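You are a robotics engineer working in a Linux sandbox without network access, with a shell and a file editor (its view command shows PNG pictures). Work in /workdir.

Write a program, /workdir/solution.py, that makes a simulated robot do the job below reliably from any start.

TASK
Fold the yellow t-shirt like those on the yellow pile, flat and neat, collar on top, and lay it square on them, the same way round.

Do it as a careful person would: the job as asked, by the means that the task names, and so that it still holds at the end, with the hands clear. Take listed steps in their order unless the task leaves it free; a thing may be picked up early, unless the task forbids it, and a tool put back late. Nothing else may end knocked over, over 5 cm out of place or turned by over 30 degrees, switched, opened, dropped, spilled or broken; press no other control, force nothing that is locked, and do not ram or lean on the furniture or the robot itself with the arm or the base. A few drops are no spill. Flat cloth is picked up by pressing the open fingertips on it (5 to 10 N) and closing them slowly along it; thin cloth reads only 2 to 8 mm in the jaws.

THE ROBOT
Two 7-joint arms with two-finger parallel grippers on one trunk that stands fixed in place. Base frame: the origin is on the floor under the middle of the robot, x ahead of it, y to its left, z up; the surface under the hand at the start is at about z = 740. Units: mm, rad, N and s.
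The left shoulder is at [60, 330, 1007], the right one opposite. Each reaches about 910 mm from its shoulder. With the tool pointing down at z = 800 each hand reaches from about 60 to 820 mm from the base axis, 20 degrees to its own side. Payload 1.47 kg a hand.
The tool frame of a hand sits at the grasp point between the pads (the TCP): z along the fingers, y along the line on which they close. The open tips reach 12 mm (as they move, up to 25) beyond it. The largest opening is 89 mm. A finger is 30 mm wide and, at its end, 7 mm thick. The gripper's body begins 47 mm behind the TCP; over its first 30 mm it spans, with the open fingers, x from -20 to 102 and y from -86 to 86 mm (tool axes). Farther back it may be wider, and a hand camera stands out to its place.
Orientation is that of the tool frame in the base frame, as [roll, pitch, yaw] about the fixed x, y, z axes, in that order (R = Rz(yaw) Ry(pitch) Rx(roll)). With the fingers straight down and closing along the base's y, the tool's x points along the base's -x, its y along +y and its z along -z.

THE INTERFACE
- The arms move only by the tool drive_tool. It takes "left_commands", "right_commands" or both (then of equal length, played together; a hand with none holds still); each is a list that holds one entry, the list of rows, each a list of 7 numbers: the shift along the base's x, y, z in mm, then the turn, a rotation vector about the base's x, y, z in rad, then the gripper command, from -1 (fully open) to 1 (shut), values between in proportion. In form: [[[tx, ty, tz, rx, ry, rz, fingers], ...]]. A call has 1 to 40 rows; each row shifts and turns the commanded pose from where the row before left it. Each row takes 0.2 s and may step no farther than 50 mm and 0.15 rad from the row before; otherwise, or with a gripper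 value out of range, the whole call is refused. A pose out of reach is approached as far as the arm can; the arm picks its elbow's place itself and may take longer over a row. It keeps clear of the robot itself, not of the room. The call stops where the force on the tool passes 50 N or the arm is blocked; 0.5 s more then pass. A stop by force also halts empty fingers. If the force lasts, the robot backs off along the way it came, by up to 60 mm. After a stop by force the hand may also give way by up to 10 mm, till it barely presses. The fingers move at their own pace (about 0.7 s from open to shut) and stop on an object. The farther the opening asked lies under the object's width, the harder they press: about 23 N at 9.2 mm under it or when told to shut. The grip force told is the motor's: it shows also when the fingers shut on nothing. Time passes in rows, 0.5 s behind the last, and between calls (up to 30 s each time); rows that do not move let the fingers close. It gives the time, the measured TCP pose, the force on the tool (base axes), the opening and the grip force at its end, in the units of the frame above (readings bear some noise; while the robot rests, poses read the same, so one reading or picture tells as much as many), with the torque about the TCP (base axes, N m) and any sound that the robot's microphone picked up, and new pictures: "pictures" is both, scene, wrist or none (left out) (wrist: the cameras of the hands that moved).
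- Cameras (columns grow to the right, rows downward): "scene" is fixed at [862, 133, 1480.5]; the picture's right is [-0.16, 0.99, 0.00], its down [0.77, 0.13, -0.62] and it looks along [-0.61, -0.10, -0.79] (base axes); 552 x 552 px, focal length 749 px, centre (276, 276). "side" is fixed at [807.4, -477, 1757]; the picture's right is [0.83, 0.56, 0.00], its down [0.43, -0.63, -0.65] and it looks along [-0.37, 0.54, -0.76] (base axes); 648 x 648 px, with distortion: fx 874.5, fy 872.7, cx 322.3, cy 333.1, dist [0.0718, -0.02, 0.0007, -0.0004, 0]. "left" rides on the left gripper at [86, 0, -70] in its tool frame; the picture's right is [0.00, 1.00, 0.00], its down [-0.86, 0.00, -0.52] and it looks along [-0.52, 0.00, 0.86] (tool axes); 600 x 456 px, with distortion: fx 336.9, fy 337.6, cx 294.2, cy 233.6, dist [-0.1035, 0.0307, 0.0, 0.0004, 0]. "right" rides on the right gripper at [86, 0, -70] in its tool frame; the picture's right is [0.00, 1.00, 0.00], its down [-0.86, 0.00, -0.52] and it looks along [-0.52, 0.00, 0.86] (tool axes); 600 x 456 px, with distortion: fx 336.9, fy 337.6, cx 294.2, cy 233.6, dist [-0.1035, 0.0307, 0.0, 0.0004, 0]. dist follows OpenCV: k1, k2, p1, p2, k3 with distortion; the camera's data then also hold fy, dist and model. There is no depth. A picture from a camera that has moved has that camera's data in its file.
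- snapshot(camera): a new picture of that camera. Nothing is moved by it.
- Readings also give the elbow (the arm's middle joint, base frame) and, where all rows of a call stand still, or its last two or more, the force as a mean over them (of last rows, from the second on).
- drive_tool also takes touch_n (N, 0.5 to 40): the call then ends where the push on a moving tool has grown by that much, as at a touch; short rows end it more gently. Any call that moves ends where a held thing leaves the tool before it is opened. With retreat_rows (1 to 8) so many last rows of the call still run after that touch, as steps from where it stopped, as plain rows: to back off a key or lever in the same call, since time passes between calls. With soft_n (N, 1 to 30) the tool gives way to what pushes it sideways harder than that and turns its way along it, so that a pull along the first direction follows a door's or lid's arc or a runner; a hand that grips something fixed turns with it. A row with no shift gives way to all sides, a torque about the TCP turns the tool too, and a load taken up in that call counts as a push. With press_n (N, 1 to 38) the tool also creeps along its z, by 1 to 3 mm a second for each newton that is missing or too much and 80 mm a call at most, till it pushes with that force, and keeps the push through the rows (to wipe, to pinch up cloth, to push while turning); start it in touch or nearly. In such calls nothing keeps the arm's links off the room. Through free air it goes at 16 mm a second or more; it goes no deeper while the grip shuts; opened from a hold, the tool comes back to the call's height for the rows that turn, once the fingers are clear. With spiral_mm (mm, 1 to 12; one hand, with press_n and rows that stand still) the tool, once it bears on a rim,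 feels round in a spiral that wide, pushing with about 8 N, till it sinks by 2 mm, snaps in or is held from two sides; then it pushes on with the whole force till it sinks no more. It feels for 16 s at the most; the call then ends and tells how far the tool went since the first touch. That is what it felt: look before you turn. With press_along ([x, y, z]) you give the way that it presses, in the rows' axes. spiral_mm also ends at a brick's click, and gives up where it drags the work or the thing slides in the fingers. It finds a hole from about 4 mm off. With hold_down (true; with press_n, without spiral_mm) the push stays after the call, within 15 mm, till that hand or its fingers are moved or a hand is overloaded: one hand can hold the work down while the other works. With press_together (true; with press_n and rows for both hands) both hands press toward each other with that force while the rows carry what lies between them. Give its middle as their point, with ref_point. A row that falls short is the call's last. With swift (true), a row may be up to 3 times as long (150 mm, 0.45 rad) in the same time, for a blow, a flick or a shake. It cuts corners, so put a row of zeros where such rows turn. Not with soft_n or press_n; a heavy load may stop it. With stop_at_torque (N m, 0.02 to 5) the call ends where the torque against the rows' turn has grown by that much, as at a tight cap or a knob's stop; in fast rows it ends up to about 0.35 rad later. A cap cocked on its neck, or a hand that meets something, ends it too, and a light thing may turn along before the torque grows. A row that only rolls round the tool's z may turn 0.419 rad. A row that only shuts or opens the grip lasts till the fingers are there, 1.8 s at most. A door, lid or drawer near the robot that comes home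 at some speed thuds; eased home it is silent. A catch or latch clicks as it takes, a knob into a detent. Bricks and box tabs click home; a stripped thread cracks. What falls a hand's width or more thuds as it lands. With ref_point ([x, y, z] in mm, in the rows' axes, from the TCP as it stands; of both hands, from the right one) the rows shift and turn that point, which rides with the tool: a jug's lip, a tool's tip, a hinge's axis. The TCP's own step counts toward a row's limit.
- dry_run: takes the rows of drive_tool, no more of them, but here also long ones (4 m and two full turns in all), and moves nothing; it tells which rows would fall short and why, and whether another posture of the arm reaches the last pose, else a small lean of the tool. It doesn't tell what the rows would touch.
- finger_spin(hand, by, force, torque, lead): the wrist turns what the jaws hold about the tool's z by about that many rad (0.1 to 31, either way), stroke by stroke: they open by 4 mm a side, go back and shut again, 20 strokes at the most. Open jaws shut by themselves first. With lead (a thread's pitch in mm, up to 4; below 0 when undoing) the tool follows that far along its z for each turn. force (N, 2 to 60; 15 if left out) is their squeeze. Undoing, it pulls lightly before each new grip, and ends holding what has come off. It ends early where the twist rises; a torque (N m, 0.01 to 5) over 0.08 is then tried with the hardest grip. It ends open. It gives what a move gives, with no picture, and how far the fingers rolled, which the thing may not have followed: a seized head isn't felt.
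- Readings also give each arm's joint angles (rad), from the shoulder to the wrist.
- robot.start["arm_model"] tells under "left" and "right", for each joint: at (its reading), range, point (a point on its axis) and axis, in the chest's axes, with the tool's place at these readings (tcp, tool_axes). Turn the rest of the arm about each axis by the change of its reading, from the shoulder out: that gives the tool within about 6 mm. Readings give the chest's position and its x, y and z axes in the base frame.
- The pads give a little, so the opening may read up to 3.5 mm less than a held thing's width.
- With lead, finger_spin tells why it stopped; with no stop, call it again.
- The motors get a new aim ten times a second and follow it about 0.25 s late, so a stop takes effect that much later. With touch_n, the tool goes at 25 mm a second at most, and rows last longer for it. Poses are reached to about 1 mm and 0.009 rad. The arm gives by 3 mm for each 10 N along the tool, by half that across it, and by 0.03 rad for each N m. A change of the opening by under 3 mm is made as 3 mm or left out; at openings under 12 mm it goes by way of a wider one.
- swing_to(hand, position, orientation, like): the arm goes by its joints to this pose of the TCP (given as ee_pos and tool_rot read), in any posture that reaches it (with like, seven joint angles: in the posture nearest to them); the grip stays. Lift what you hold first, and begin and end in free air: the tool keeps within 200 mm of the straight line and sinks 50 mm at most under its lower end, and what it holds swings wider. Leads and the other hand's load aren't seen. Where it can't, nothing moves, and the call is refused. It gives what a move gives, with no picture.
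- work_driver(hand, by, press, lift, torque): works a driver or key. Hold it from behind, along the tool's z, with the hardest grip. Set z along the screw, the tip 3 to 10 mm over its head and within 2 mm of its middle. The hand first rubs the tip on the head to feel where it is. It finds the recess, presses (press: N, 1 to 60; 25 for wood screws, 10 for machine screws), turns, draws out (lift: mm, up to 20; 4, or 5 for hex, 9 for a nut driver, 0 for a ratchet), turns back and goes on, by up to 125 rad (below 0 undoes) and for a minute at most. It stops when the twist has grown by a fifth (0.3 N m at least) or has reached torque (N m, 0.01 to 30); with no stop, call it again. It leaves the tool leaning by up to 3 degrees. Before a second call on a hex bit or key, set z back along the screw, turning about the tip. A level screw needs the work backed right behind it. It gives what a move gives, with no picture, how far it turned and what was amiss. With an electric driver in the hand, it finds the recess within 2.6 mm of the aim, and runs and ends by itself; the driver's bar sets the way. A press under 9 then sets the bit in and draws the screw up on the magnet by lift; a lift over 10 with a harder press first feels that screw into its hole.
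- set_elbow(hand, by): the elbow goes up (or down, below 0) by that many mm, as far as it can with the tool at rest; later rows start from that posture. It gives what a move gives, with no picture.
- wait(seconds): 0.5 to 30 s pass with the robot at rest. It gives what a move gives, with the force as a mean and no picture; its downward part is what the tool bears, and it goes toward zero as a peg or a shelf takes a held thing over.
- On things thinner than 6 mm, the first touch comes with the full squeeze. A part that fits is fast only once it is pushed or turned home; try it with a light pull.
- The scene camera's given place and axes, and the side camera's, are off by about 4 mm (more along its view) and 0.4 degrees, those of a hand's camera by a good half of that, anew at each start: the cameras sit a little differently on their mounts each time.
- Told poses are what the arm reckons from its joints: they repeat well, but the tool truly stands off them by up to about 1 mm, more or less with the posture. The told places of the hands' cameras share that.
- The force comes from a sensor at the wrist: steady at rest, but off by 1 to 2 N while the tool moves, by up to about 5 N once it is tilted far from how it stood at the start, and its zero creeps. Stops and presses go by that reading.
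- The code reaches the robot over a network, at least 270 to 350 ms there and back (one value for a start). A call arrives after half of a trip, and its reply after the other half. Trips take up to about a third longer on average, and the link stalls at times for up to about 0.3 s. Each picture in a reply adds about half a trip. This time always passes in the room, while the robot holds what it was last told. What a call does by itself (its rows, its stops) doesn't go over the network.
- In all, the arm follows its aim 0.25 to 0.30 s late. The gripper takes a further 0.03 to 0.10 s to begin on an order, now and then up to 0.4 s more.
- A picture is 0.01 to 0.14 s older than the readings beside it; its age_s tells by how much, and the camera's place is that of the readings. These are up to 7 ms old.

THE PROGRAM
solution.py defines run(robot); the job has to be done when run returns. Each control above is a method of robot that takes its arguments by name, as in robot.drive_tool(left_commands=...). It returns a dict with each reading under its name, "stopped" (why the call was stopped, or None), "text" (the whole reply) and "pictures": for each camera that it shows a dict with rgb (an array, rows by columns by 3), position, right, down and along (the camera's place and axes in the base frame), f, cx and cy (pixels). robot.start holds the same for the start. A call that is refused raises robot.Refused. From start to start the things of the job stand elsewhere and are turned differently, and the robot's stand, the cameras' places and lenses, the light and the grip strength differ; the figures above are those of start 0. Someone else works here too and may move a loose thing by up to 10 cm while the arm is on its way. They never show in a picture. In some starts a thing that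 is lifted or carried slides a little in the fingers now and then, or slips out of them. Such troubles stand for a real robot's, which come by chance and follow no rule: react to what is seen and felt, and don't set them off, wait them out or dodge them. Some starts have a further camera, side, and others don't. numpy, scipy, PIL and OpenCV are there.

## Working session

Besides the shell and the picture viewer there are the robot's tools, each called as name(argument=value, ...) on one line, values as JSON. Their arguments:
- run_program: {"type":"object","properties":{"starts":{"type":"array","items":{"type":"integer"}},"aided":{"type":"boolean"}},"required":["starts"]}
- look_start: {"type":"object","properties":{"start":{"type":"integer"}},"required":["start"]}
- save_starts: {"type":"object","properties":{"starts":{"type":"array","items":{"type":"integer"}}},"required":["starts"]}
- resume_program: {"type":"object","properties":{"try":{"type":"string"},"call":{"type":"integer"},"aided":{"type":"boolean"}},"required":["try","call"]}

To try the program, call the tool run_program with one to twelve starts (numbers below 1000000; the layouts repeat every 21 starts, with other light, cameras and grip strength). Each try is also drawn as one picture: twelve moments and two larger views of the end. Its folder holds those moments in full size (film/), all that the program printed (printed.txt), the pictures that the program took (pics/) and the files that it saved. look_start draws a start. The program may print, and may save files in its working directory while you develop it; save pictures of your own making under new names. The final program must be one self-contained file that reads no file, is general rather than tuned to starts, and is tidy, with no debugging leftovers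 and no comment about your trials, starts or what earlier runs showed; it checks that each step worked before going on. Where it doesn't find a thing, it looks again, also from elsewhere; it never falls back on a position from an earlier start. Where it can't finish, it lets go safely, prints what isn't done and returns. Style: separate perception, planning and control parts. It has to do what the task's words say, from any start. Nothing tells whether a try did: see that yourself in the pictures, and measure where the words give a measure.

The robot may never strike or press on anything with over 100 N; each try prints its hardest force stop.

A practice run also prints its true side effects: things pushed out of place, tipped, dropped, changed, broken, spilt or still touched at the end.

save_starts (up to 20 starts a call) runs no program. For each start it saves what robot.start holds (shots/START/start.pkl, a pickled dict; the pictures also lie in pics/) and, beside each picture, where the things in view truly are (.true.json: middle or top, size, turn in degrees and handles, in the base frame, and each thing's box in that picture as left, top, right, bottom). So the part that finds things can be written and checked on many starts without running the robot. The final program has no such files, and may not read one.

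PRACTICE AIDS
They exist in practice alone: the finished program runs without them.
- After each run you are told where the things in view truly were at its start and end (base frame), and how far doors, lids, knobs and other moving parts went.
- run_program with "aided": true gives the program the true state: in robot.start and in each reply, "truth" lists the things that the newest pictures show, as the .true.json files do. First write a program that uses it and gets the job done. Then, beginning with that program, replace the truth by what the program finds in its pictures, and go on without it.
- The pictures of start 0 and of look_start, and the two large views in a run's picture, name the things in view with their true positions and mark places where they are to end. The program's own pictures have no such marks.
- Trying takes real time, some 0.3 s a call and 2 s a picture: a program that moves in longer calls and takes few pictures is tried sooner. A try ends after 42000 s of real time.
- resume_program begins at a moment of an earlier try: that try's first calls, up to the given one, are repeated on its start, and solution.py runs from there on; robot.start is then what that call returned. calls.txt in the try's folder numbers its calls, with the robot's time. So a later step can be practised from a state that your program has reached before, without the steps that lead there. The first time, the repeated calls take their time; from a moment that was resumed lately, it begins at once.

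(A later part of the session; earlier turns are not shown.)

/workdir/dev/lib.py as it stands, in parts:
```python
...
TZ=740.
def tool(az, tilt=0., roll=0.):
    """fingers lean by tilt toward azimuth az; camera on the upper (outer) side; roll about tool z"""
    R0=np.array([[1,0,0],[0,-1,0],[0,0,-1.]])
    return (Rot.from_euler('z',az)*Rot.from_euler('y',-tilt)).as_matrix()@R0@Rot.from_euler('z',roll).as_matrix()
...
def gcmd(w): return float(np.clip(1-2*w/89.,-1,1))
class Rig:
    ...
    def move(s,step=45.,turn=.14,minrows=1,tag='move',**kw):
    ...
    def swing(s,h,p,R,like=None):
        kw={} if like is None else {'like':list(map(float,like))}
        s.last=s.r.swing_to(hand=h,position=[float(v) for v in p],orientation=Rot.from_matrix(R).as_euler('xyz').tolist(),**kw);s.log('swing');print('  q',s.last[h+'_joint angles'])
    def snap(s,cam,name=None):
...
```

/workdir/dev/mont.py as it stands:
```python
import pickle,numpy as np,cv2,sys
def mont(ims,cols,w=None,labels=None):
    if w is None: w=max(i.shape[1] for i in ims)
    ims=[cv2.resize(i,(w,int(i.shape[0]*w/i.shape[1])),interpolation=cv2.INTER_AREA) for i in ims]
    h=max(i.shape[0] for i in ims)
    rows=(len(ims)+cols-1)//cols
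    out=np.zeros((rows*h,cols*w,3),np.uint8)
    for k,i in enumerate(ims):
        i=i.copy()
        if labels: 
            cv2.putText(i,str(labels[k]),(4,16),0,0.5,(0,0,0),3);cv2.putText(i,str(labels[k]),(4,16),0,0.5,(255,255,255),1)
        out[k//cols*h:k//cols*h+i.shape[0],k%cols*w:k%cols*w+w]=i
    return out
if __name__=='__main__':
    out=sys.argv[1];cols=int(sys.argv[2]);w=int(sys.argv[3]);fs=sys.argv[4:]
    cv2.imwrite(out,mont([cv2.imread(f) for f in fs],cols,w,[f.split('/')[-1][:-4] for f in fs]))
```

View /workdir/view/a.png

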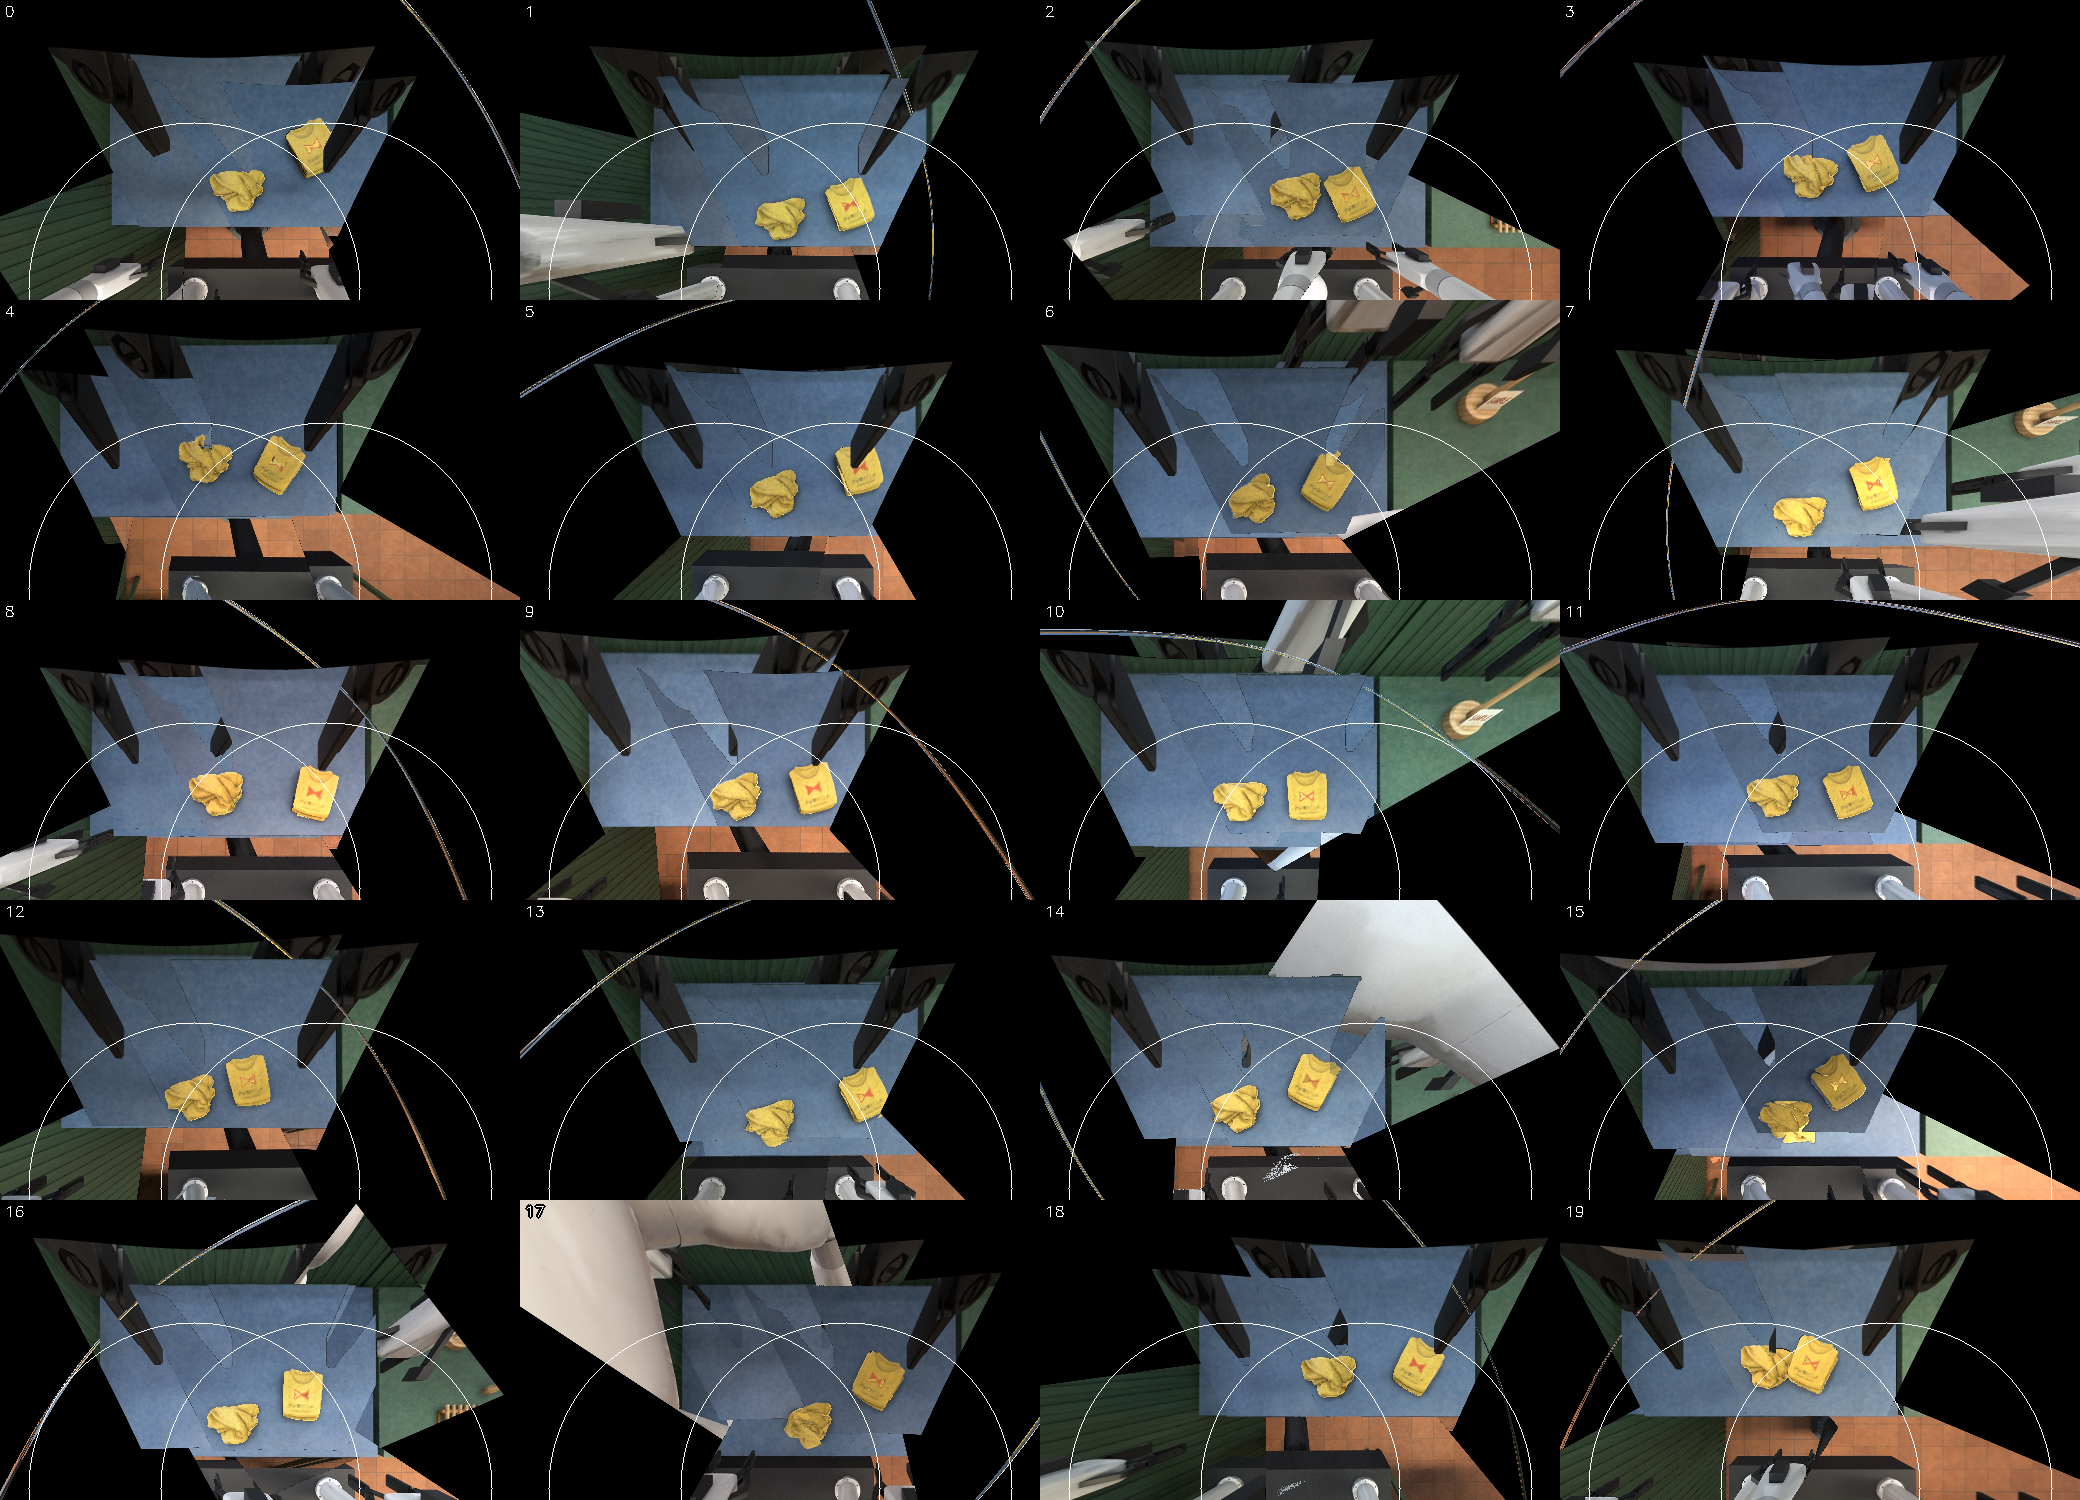

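run_program(starts=[0,8,9,11], aided=true)

```text
start 0: the program ran to its end; ended at 25 s after 11 calls; force stops 0; side effects: school tee is still touched; picture: runs/004_start0/film.png
truly, at the start (base frame, mm): yellow school t-shirt middle [549.0, 94.0, 766.0], its own corners (two of the hem, then the upper outer ends) [[565.0, 84.0, 741.0], [543.0, 147.0, 741.0], [528.0, 186.0, 745.0], [600.0, 9.0, 741.0]], the middle of its top edge [570.0, 207.0, 741.0], 24% lying open; folded yellow t-shirt middle [739.0, -244.0, 771.0], turned -61.0 degrees; folded yellow t-shirt middle [741.0, -256.0, 750.0], turned -64.0 degrees
truly, at the end (base frame, mm): yellow school t-shirt middle [555.0, 150.0, 1169.0], its own corners (two of the hem, then the upper outer ends) [[629.0, 187.0, 1121.0], [545.0, 100.0, 955.0], [521.0, 126.0, 958.0], [582.0, 142.0, 1387.0]], the middle of its top edge [535.0, 206.0, 1179.0], 11% lying open; folded yellow t-shirt middle [739.0, -244.0, 771.0], turned -61.0 degrees
[swing] t=2.4 real=1 stop=None l:[ 400.6  231.2 1079.6] F[-0.1, 0.0, 0.0] w88.7 r:[ 400.3 -330.2 1050.1] F[2.7, 1.0, 2.3] w88.7
  q [0.932, -0.483, -1.696, 2.583, 1.171, 1.649, -2.503]
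[swing] t=5.8 real=3 stop=None l:[620.   -2.6 900.1] F[-0.1, 0.1, -0.1] w88.7 r:[ 400.3 -330.1 1050.1] F[2.7, 1.4, 2.0] w88.7
  q [0.843, 0.745, -0.478, 1.237, 0.333, 1.232, -0.569]
[move] t=7.2 real=4 stop=None l:[620.1  -3.3 820.1] F[0.0, 0.0, 0.1] w55.3 r:[ 400.4 -330.  1050. ] F[2.9, 1.4, 2.0] w88.7
[move] t=8.5 real=7 stop=None l:[619.9  -2.7 774.1] F[0.0, 0.1, 0.6] w55.3 r:[ 400.4 -330.  1050. ] F[2.9, 1.3, 2.0] w88.7
[close] t=16.7 real=80 stop=None l:[620.9  -4.6 768.1] F[0.0, -1.0, 5.6] w7.9 r:[ 400.3 -330.1 1050.1] F[3.0, 1.3, 1.9] w88.7
[lift] t=20.8 real=116 stop=None l:[ 558.4  151.2 1395.7] F[0.4, -0.5, -1.5] w4.3 r:[ 400.4 -330.  1050. ] F[2.8, 1.1, 2.0] w88.7
  truth {'top_z': 1409.0, 'own_corners': [[625.0, 198.0, 1100.0], [549.0, 99.0, 932.0], [517.0, 120.0, 936.0], [580.0, 143.0, 1363.0]], 'lies_open': 0.12, 'neck': [530.0, 204.0, 1156.0]}
  truth {'top_z': 1408.0, 'own_corners': [[637.0, 165.0, 1097.0], [537.0, 91.0, 935.0], [514.0, 121.0, 936.0], [580.0, 143.0, 1363.0]], 'lies_open': 0.12, 'neck': [540.0, 203.0, 1154.0]}
[shake] t=24.3 real=151 stop=None l:[ 560.   150.2 1420.5] F[-0.2, -0.2, -1.0] w4.3 r:[ 400.4 -330.  1050. ] F[2.8, 1.1, 2.0] w88.7
  truth {'top_z': 1433.0, 'own_corners': [[627.0, 188.0, 1121.0], [545.0, 97.0, 956.0], [519.0, 125.0, 958.0], [582.0, 142.0, 1387.0]], 'lies_open': 0.11, 'neck': [533.0, 206.0, 1180.0]}
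  truth {'top_z': 1432.0, 'own_corners': [[629.0, 186.0, 1121.0], [546.0, 98.0, 955.0], [523.0, 123.0, 958.0], [582.0, 142.0, 1387.0]], 'lies_open': 0.11, 'neck': [533.0, 205.0, 1179.0]}

start 8: the program ran to its end; ended at 29 s after 11 calls; force stops 0; side effects: school tee is still touched; picture: runs/004_start8/film.png
truly, at the start (base frame, mm): yellow school t-shirt middle [528.0, 194.0, 766.0], its own corners (two of the hem, then the upper outer ends) [[545.0, 185.0, 741.0], [519.0, 247.0, 741.0], [502.0, 285.0, 745.0], [584.0, 113.0, 741.0]], the middle of its top edge [543.0, 308.0, 741.0], 24% lying open; folded yellow t-shirt middle [523.0, -263.0, 771.0], turned -105.0 degrees; folded yellow t-shirt middle [519.0, -272.0, 750.0], turned -107.0 degrees
truly, at the end (base frame, mm): yellow school t-shirt middle [598.0, 120.0, 1306.0], its own corners (two of the hem, then the upper outer ends) [[626.0, 70.0, 1119.0], [624.0, 117.0, 1122.0], [577.0, 152.0, 1245.0], [646.0, 147.0, 1267.0]], the middle of its top edge [582.0, 142.0, 1391.0], 10% lying open; folded yellow t-shirt middle [523.0, -263.0, 771.0], turned -105.0 degrees; folded yellow t-shirt middle [519.0, -272.0, 750.0], turned -107.0 degrees
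[swing] t=2.7 real=2 stop=None l:[478.6 430.4 999.8] F[0.0, 0.0, -0.1] w88.9 r:[ 399.8 -330.5 1050.6] F[0.2, -0.7, -0.1] w88.9
  q [0.927, -0.483, -1.691, 2.585, 1.169, 1.651, -2.501]
[swing] t=8.5 real=5 stop=None l:[541.3 293.2 899.6] F[-0.2, 0.2, 0.0] w88.9 r:[ 399.7 -330.4 1050.1] F[-0.2, -0.6, -0.2] w88.9
  q [-0.248, 0.126, 0.332, 2.101, -0.049, 0.923, -1.587]
[move] t=9.8 real=6 stop=None l:[541.2 292.7 821.2] F[0.0, 0.2, -0.1] w54.7 r:[ 399.9 -330.  1049.9] F[0.0, -0.6, -0.3] w88.9
[move] t=11.1 real=11 stop=None l:[540.9 293.2 774.2] F[0.0, -0.4, 0.8] w54.7 r:[ 400.  -330.  1049.9] F[-0.1, -0.7, -0.2] w88.9
[close] t=19.7 real=107 stop=None l:[542.1 293.3 770.5] F[-1.1, 0.4, 6.2] w6.5 r:[ 399.9 -330.1 1050. ] F[-0.1, -0.9, -0.2] w88.9
[lift] t=24.2 real=152 stop=None l:[ 558.9  150.9 1396.8] F[0.1, -0.1, -1.0] w4.7 r:[ 400.1 -329.9 1049.8] F[0.1, -0.7, -0.6] w88.9
  truth {'top_z': 1428.0, 'own_corners': [[638.0, 78.0, 1102.0], [624.0, 128.0, 1103.0], [572.0, 144.0, 1226.0], [644.0, 154.0, 1248.0]], 'lies_open': 0.1, 'neck': [580.0, 142.0, 1367.0]}
  truth {'top_z': 1428.0, 'own_corners': [[641.0, 65.0, 1105.0], [627.0, 116.0, 1103.0], [573.0, 142.0, 1226.0], [645.0, 150.0, 1247.0]], 'lies_open': 0.1, 'neck': [580.0, 142.0, 1367.0]}
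[shake] t=27.6 real=194 stop=None l:[ 560.   149.6 1420.7] F[-0.1, -0.1, -0.9] w4.7 r:[ 400.  -330.  1049.9] F[-0.1, -0.8, -0.6] w88.9
  truth {'top_z': 1451.0, 'own_corners': [[628.0, 72.0, 1120.0], [626.0, 120.0, 1122.0], [578.0, 152.0, 1246.0], [647.0, 147.0, 1268.0]], 'lies_open': 0.1, 'neck': [582.0, 142.0, 1391.0]}
  truth {'top_z': 1451.0, 'own_corners': [[624.0, 72.0, 1119.0], [621.0, 118.0, 1121.0], [576.0, 151.0, 1245.0], [645.0, 147.0, 1267.0]], 'lies_open': 0.1, 'neck': [582.0, 142.0, 1391.0]}

start 9: the program ran to its end; ended at 28 s after 11 calls; force stops 0; side effects: school tee is still touched; picture: runs/004_start9/film.png
truly, at the start (base frame, mm): yellow school t-shirt middle [514.0, 199.0, 766.0], its own corners (two of the hem, then the upper outer ends) [[533.0, 195.0, 741.0], [491.0, 247.0, 741.0], [465.0, 280.0, 745.0], [590.0, 135.0, 741.0]], the middle of its top edge [498.0, 313.0, 741.0], 24% lying open; folded yellow t-shirt middle [553.0, -150.0, 771.0], turned -75.0 degrees; folded yellow t-shirt middle [555.0, -153.0, 750.0], turned -77.0 degrees
truly, at the end (base frame, mm): yellow school t-shirt middle [598.0, 133.0, 1231.0], its own corners (two of the hem, then the upper outer ends) [[625.0, 216.0, 1297.0], [595.0, 190.0, 1387.0], [697.0, 133.0, 1121.0], [541.0, 141.0, 1043.0]], the middle of its top edge [609.0, 132.0, 1074.0], 12% lying open; folded yellow t-shirt middle [553.0, -150.0, 771.0], turned -75.0 degrees; folded yellow t-shirt middle [555.0, -153.0, 750.0], turned -77.0 degrees
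[swing] t=3.1 real=2 stop=None l:[ 424.4  509.4 1105.5] F[0.0, -0.2, -0.2] w88.9 r:[ 400.4 -330.2 1050.3] F[-0.2, -0.1, 0.0] w88.9
  q [0.923, -0.485, -1.688, 2.588, 1.175, 1.646, -2.501]
[swing] t=6.8 real=4 stop=None l:[413.4 216.2 899.8] F[0.0, 0.3, 0.2] w88.9 r:[ 400.5 -329.8 1050.1] F[0.0, -0.1, 0.1] w88.9
  q [0.513, -0.244, -0.195, 2.498, -0.066, 0.887, 0.19]
[move] t=8.0 real=5 stop=None l:[414.6 216.6 820.6] F[0.6, -0.2, 0.1] w55.1 r:[ 400.5 -329.8 1050. ] F[0.1, 0.0, 0.0] w88.9
[move] t=9.4 real=8 stop=None l:[413.5 216.3 774.8] F[0.4, 0.1, 0.1] w55.1 r:[ 400.5 -329.8 1050. ] F[0.0, -0.2, 0.0] w88.9
[close] t=18.5 real=85 stop=None l:[414.2 215.6 768.9] F[-0.5, -0.5, 6.3] w8.3 r:[ 400.4 -329.9 1050.1] F[0.0, 0.0, 0.0] w88.9
[lift] t=22.8 real=117 stop=None l:[ 559.3  151.9 1398. ] F[-1.8, 0.8, 0.4] w4.7 r:[ 400.5 -329.8 1050.1] F[0.0, 0.0, -0.1] w88.9
  truth {'top_z': 1424.0, 'own_corners': [[623.0, 221.0, 1279.0], [604.0, 194.0, 1367.0], [689.0, 140.0, 1099.0], [520.0, 134.0, 1030.0]], 'lies_open': 0.12, 'neck': [597.0, 137.0, 1054.0]}
  truth {'top_z': 1424.0, 'own_corners': [[627.0, 218.0, 1278.0], [605.0, 193.0, 1367.0], [707.0, 139.0, 1104.0], [542.0, 115.0, 1026.0]], 'lies_open': 0.13, 'neck': [615.0, 123.0, 1054.0]}
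[shake] t=26.5 real=144 stop=None l:[ 559.9  149.8 1419.7] F[-1.5, 0.8, 0.5] w4.7 r:[ 399.9 -330.2 1050. ] F[0.0, -0.1, 0.1] w88.9
  truth {'top_z': 1446.0, 'own_corners': [[625.0, 216.0, 1298.0], [595.0, 190.0, 1388.0], [698.0, 132.0, 1121.0], [541.0, 143.0, 1044.0]], 'lies_open': 0.12, 'neck': [611.0, 129.0, 1074.0]}
  truth {'top_z': 1445.0, 'own_corners': [[624.0, 216.0, 1297.0], [595.0, 190.0, 1387.0], [697.0, 129.0, 1121.0], [538.0, 140.0, 1044.0]], 'lies_open': 0.12, 'neck': [608.0, 129.0, 1074.0]}

start 11: the program ran to its end; ended at 22 s after 11 calls; force stops 0; side effects: school tee is still touched; picture: runs/004_start11/film.png
truly, at the start (base frame, mm): yellow school t-shirt middle [523.0, 223.0, 766.0], its own corners (two of the hem, then the upper outer ends) [[540.0, 214.0, 741.0], [513.0, 276.0, 741.0], [495.0, 314.0, 745.0], [581.0, 143.0, 741.0]], the middle of its top edge [536.0, 337.0, 741.0], 24% lying open; folded yellow t-shirt middle [532.0, -122.0, 771.0], turned -69.0 degrees; folded yellow t-shirt middle [534.0, -129.0, 750.0], turned -72.0 degrees
truly, at the end (base frame, mm): yellow school t-shirt middle [581.0, 143.0, 1214.0], its own corners (two of the hem, then the upper outer ends) [[605.0, 103.0, 1201.0], [570.0, 77.0, 1032.0], [538.0, 165.0, 987.0], [582.0, 144.0, 1410.0]], the middle of its top edge [633.0, 153.0, 1197.0], 10% lying open; folded yellow t-shirt middle [532.0, -122.0, 771.0], turned -69.0 degrees; folded yellow t-shirt middle [534.0, -129.0, 750.0], turned -72.0 degrees
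[swing] t=3.0 real=2 stop=None l:[ 415.8  487.4 1094. ] F[0.1, -0.3, 0.3] w88.7 r:[ 400.  -330.4 1050.3] F[-0.6, -0.1, 0.4] w88.7
  q [0.932, -0.489, -1.698, 2.587, 1.171, 1.648, -2.503]
[swing] t=7.5 real=4 stop=None l:[581.  142.8 900. ] F[-0.1, -0.1, 0.0] w88.7 r:[ 400.1 -330.  1050. ] F[-0.7, 0.3, 0.0] w88.7
  q [-0.248, 0.428, 0.686, 1.784, -0.309, 1.044, -0.393]
[move] t=8.7 real=5 stop=None l:[581.7 143.7 820.7] F[0.4, -0.2, 0.5] w55.3 r:[ 400.  -329.9 1050. ] F[-1.0, 0.2, 0.1] w88.7
[move] t=10.0 real=9 stop=None l:[580.4 142.6 774.7] F[0.4, -0.3, 0.4] w55.3 r:[ 400.  -329.9 1050. ] F[-0.9, 0.1, 0.1] w88.7
[close] t=13.4 real=40 stop=None l:[581.9 141.9 767.7] F[0.6, 0.2, 6.0] w7.7 r:[ 400. -330. 1050.] F[-0.8, 0.2, 0.0] w88.7
[lift] t=17.6 real=91 stop=None l:[ 557.7  150.1 1397.1] F[0.0, 0.1, -0.2] w7.7 r:[ 400.1 -329.9 1049.9] F[-0.6, -0.1, 0.1] w88.7
  truth {'top_z': 1429.0, 'own_corners': [[607.0, 106.0, 1180.0], [565.0, 74.0, 1011.0], [530.0, 158.0, 967.0], [579.0, 144.0, 1388.0]], 'lies_open': 0.1, 'neck': [629.0, 156.0, 1174.0]}
  truth {'top_z': 1428.0, 'own_corners': [[611.0, 108.0, 1179.0], [575.0, 76.0, 1010.0], [539.0, 156.0, 965.0], [579.0, 144.0, 1388.0]], 'lies_open': 0.1, 'neck': [632.0, 159.0, 1175.0]}
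[shake] t=21.2 real=126 stop=None l:[ 559.8  150.1 1419.3] F[-0.1, 0.2, -0.6] w7.7 r:[ 400.1 -329.6 1049.7] F[-0.6, 0.0, 0.0] w88.7
  truth {'top_z': 1451.0, 'own_corners': [[605.0, 103.0, 1201.0], [569.0, 79.0, 1031.0], [539.0, 165.0, 987.0], [581.0, 144.0, 1410.0]], 'lies_open': 0.1, 'neck': [633.0, 153.0, 1197.0]}
  truth {'top_z': 1451.0, 'own_corners': [[606.0, 102.0, 1201.0], [570.0, 78.0, 1031.0], [537.0, 164.0, 987.0], [582.0, 144.0, 1410.0]], 'lies_open': 0.1, 'neck': [633.0, 153.0, 1197.0]}
```

```bash
cd /workdir; ls -la --time-style=full-iso runs/004_start*/{p01*,p04*,film.png}; python3 dev/mont.py view/a.png 4 480 $(for s in 0 8 9 11; do ls runs/004_start$s/pics/0*_right.png | tail -1; done) $(for s in 0 8 9 11; do ls runs/004_start$s/pics/0*_side.png | tail -1; done)
```

```text
-rw-r--r-- 1 agent agent  832188 1970-01-01 00:00:00.000000000 +0000 runs/004_start0/film.png
-rw-r--r-- 1 agent agent  823804 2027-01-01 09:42:55.687104382 +0000 runs/004_start0/p01_right.pkl
-rw-r--r-- 1 agent agent 1262717 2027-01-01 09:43:36.459270694 +0000 runs/004_start0/p04_side.pkl
-rw-r--r-- 1 agent agent  919374 1970-01-01 00:00:00.000000000 +0000 runs/004_start11/film.png
-rw-r--r-- 1 agent agent  823944 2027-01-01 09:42:32.907905529 +0000 runs/004_start11/p01_right.pkl
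-rw-r--r-- 1 agent agent 1262855 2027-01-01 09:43:14.806425577 +0000 runs/004_start11/p04_side.pkl
-rw-r--r-- 1 agent agent  893180 1970-01-01 00:00:00.000000000 +0000 runs/004_start8/film.png
-rw-r--r-- 1 agent agent  823957 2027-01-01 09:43:32.414734612 +0000 runs/004_start8/p01_right.pkl
-rw-r--r-- 1 agent agent 1262857 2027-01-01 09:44:19.479093305 +0000 runs/004_start8/p04_side.pkl
-rw-r--r-- 1 agent agent  921210 1970-01-01 00:00:00.000000000 +0000 runs/004_start9/film.png
-rw-r--r-- 1 agent agent  823937 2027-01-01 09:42:56.613833635 +0000 runs/004_start9/p01_right.pkl
-rw-r--r-- 1 agent agent 1262852 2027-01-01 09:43:29.389769268 +0000 runs/004_start9/p04_side.pkl
```

View /workdir/view/a.png

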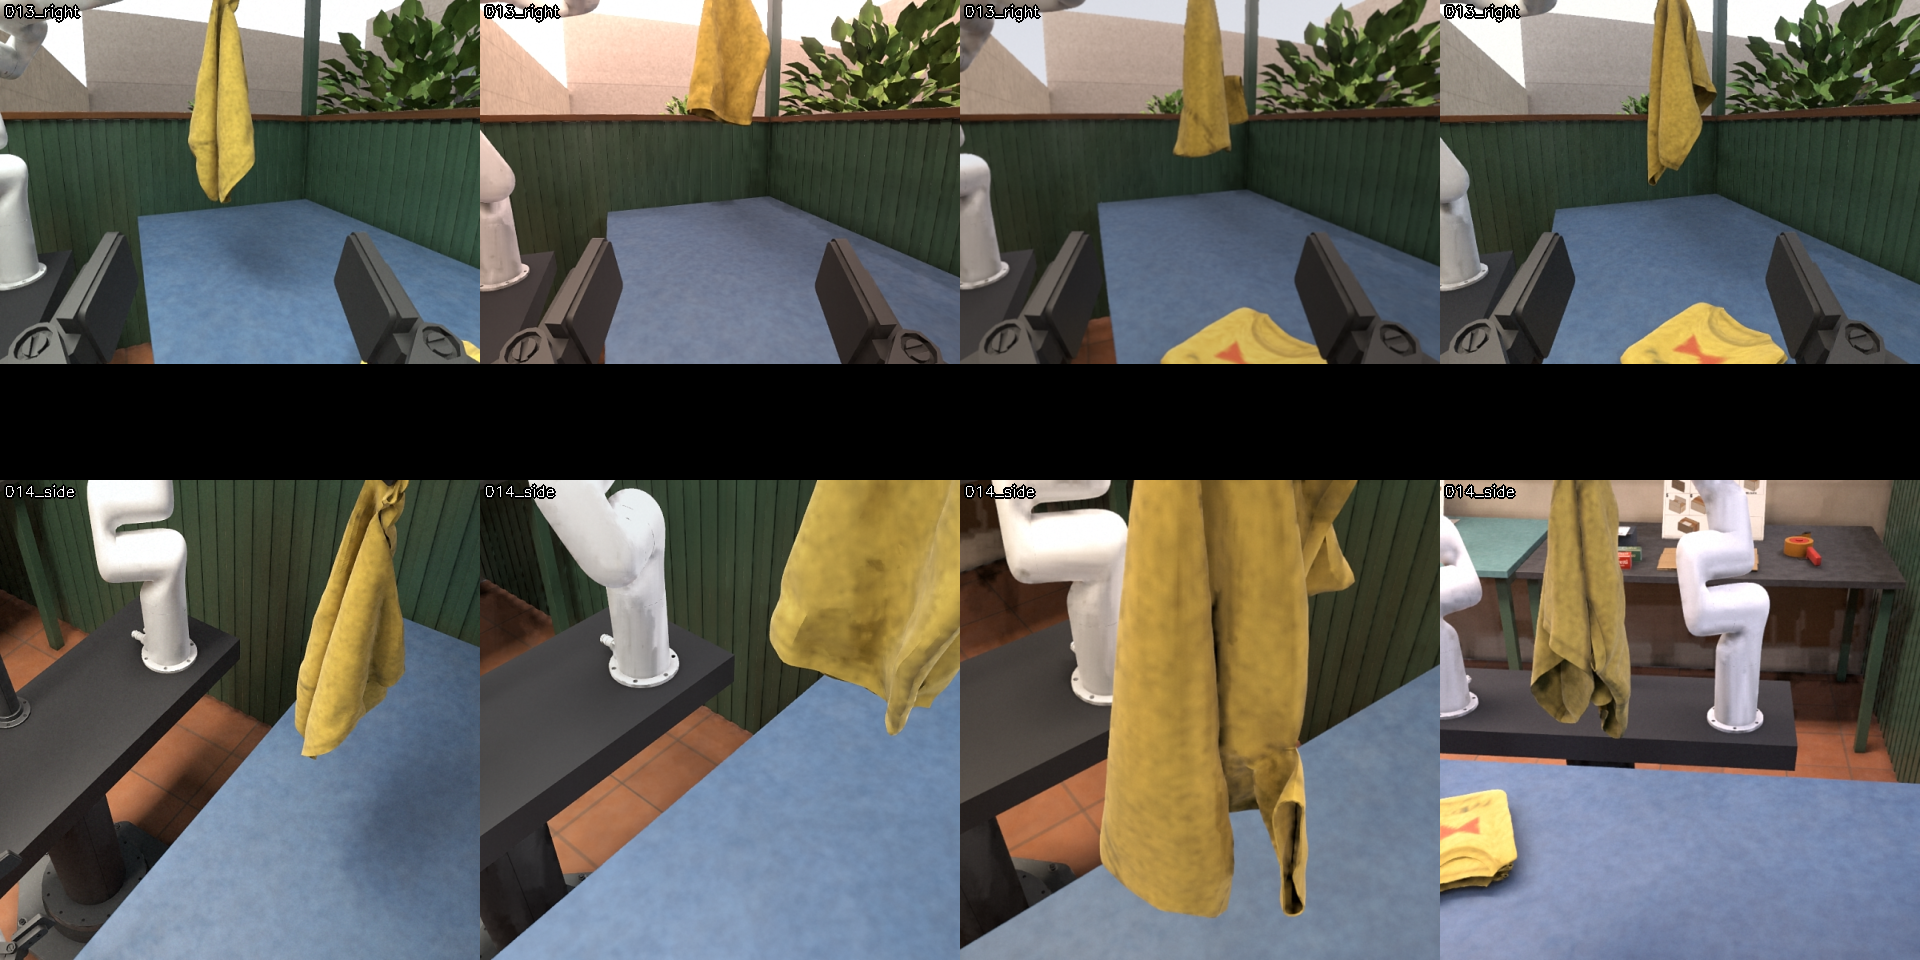

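```bash
cd /workdir; cat >> dev/lib.py <<'E'
def ext(w): return 12+np.sqrt(55**2-(w/2-9)**2)-42
def tipdrop(R,w): return -R[2,2]*ext(w)+abs(R[2,0])*13+abs(R[2,1])*(w/2+7)
def shirt(truth):
    t=truth['things'] if isinstance(truth,dict) else truth
    return [x for x in t if 'school' in x['name']][0]
def attip(p,R,w,z):
    """TCP place so that the lowest part of the fingertips is at xy p, height z"""
    off=R[:,2]*ext(w)-np.sign(R[2,0])*R[:,0]*min(13,60*abs(R[2,0]))
    return np.array([p[0]-off[0],p[1]-off[1],z+tipdrop(R,w)])
def pinch(g,w=45,z=TZ+1,above=50,**hands):
    g.move(**{h:[(attip(p,R,w,z+above),R,gcmd(w)),(attip(p,R,w,z+8),),(attip(p,R,w,z),)] for h,(p,R) in hands.items()},minrows=[1,1,2],tag='down')
    ws=np.linspace(w,0,6)[1:]
    g.move(**{h:[(attip(p,R,max(v,6),z),R,gcmd(v)) for v in ws]+[(None,)] for h,(p,R) in hands.items()},tag='close')
E
cat > dev/e3.py <<'E'
def run(robot):
    g=Rig(robot)
    s=shirt(robot.start['truth']);c=np.array(s['centre'])
    mode={(549,94):1,(393,39):2,(529,17):3,(425,92):4,(412,-12):5,(391,120):6,(389,-152):7,(619,-165):8}[(int(c[0]),int(c[1]))]
    oc=np.array(s['own_corners']);nk=np.array(s['neck']);cs=np.array(s['corners'])
    def inw(t,k=15): 
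        d=(c-t)[:2];return t[:2]+d/np.linalg.norm(d)*k
    tip=cs[np.linalg.norm(cs-oc[3],axis=1).argmin()]
    RL,RR=tool(-1.2,.5),tool(1.2,.5)
    y0=c[1]+60
    def look():
        g.move(left=([350,y0+350,1050],tool(-.6,.5),-1.),right=([540,y0-80,1200],tool(.5,.54),-1.))
        g.snap('right')
    if mode in(1,2,5,7,8):
        pl={1:inw(oc[2],3),7:inw(oc[2],3),2:inw(nk),5:inw(cs[np.argmin(cs[:,0])]),8:inw(cs[np.argmin(cs[:,0])])}[mode]
        D={1:400,7:380,2:190,5:340,8:380}[mode]
        g.swing('right',[*(inw(tip)-[0,60]),900],RR);g.swing('left',[*(pl+[0,60]),900],RL)
        pinch(g,left=(pl,RL),right=(inw(tip),RR),z=TZ+2)
        x0=c[0]+170
        g.move(left=[([*pl,900],),([x0,y0+D/2,1130],tool(-.9,1.))],right=[([*inw(tip),900],),([x0,y0-D/2,1130],tool(.9,1.))],tag='lift')
        g.snap('side');g.snap('scene')
        g.move(left=[([x0,y0+D/2,1020],),([x0-260,y0+D/2,785],tool(-1.4,.5)),(None,None,gcmd(50)),([x0-260,y0+D/2+50,900],)],right=[([x0,y0-D/2,1020],),([x0-260,y0-D/2,785],tool(1.4,.5)),(None,None,gcmd(50)),([x0-260,y0-D/2-50,900],)],minrows=[1,1,3,1],tag='lay')
        look()
    else:
        g.swing('right',[400,-330,1050],tool(1.2,1.6))
        R=tool(-1.2,.3)
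        g.swing('left',[*inw(tip),900],R)
        pinch(g,left=(inw(tip),R),z=TZ+2)
        g.move(left=[([*inw(tip),950],),([c[0]+30,y0,1330],tool(-.6,1.2))],tag='lift')
        p=g.snap('right')
        if mode==3:
            q=np.array(shirt(g.r.snapshot(camera='right')['truth'])['own_corners'][2])+[0,0,8]
            R=tool(1.3,1.4)
            g.move(right=[(q-R[:,2]*80,R,gcmd(50)),(q-R[:,2]*8,),(None,None,1.)],minrows=[1,1,5],tag='air');g.snap('side')
            x0=c[0]+170;D=400
            g.move(left=([x0,y0+D/2,1130],tool(-.9,1.)),right=([x0,y0-D/2,1130],tool(.9,1.)),tag='lift')
            g.snap('side');g.snap('scene')
            g.move(left=[([x0,y0+D/2,1020],),([x0-260,y0+D/2,785],tool(-1.4,.5)),(None,None,gcmd(50)),([x0-260,y0+D/2+50,900],)],right=[([x0,y0-D/2,1020],),([x0-260,y0-D/2,785],tool(1.4,.5)),(None,None,gcmd(50)),([x0-260,y0-D/2-50,900],)],minrows=[1,1,3,1],tag='lay')
        else:
            g.move(left=[([c[0]+30,y0-60,1200],),([c[0]+30,y0+400,785],tool(-1.,.3)),(None,None,gcmd(50)),([c[0]+30,y0+400,900],)],minrows=[1,1,3,1],tag='lay')
            y0+=150
        look()
E
cat dev/lib.py dev/e3.py > solution.py
```

```text
(no output)
```

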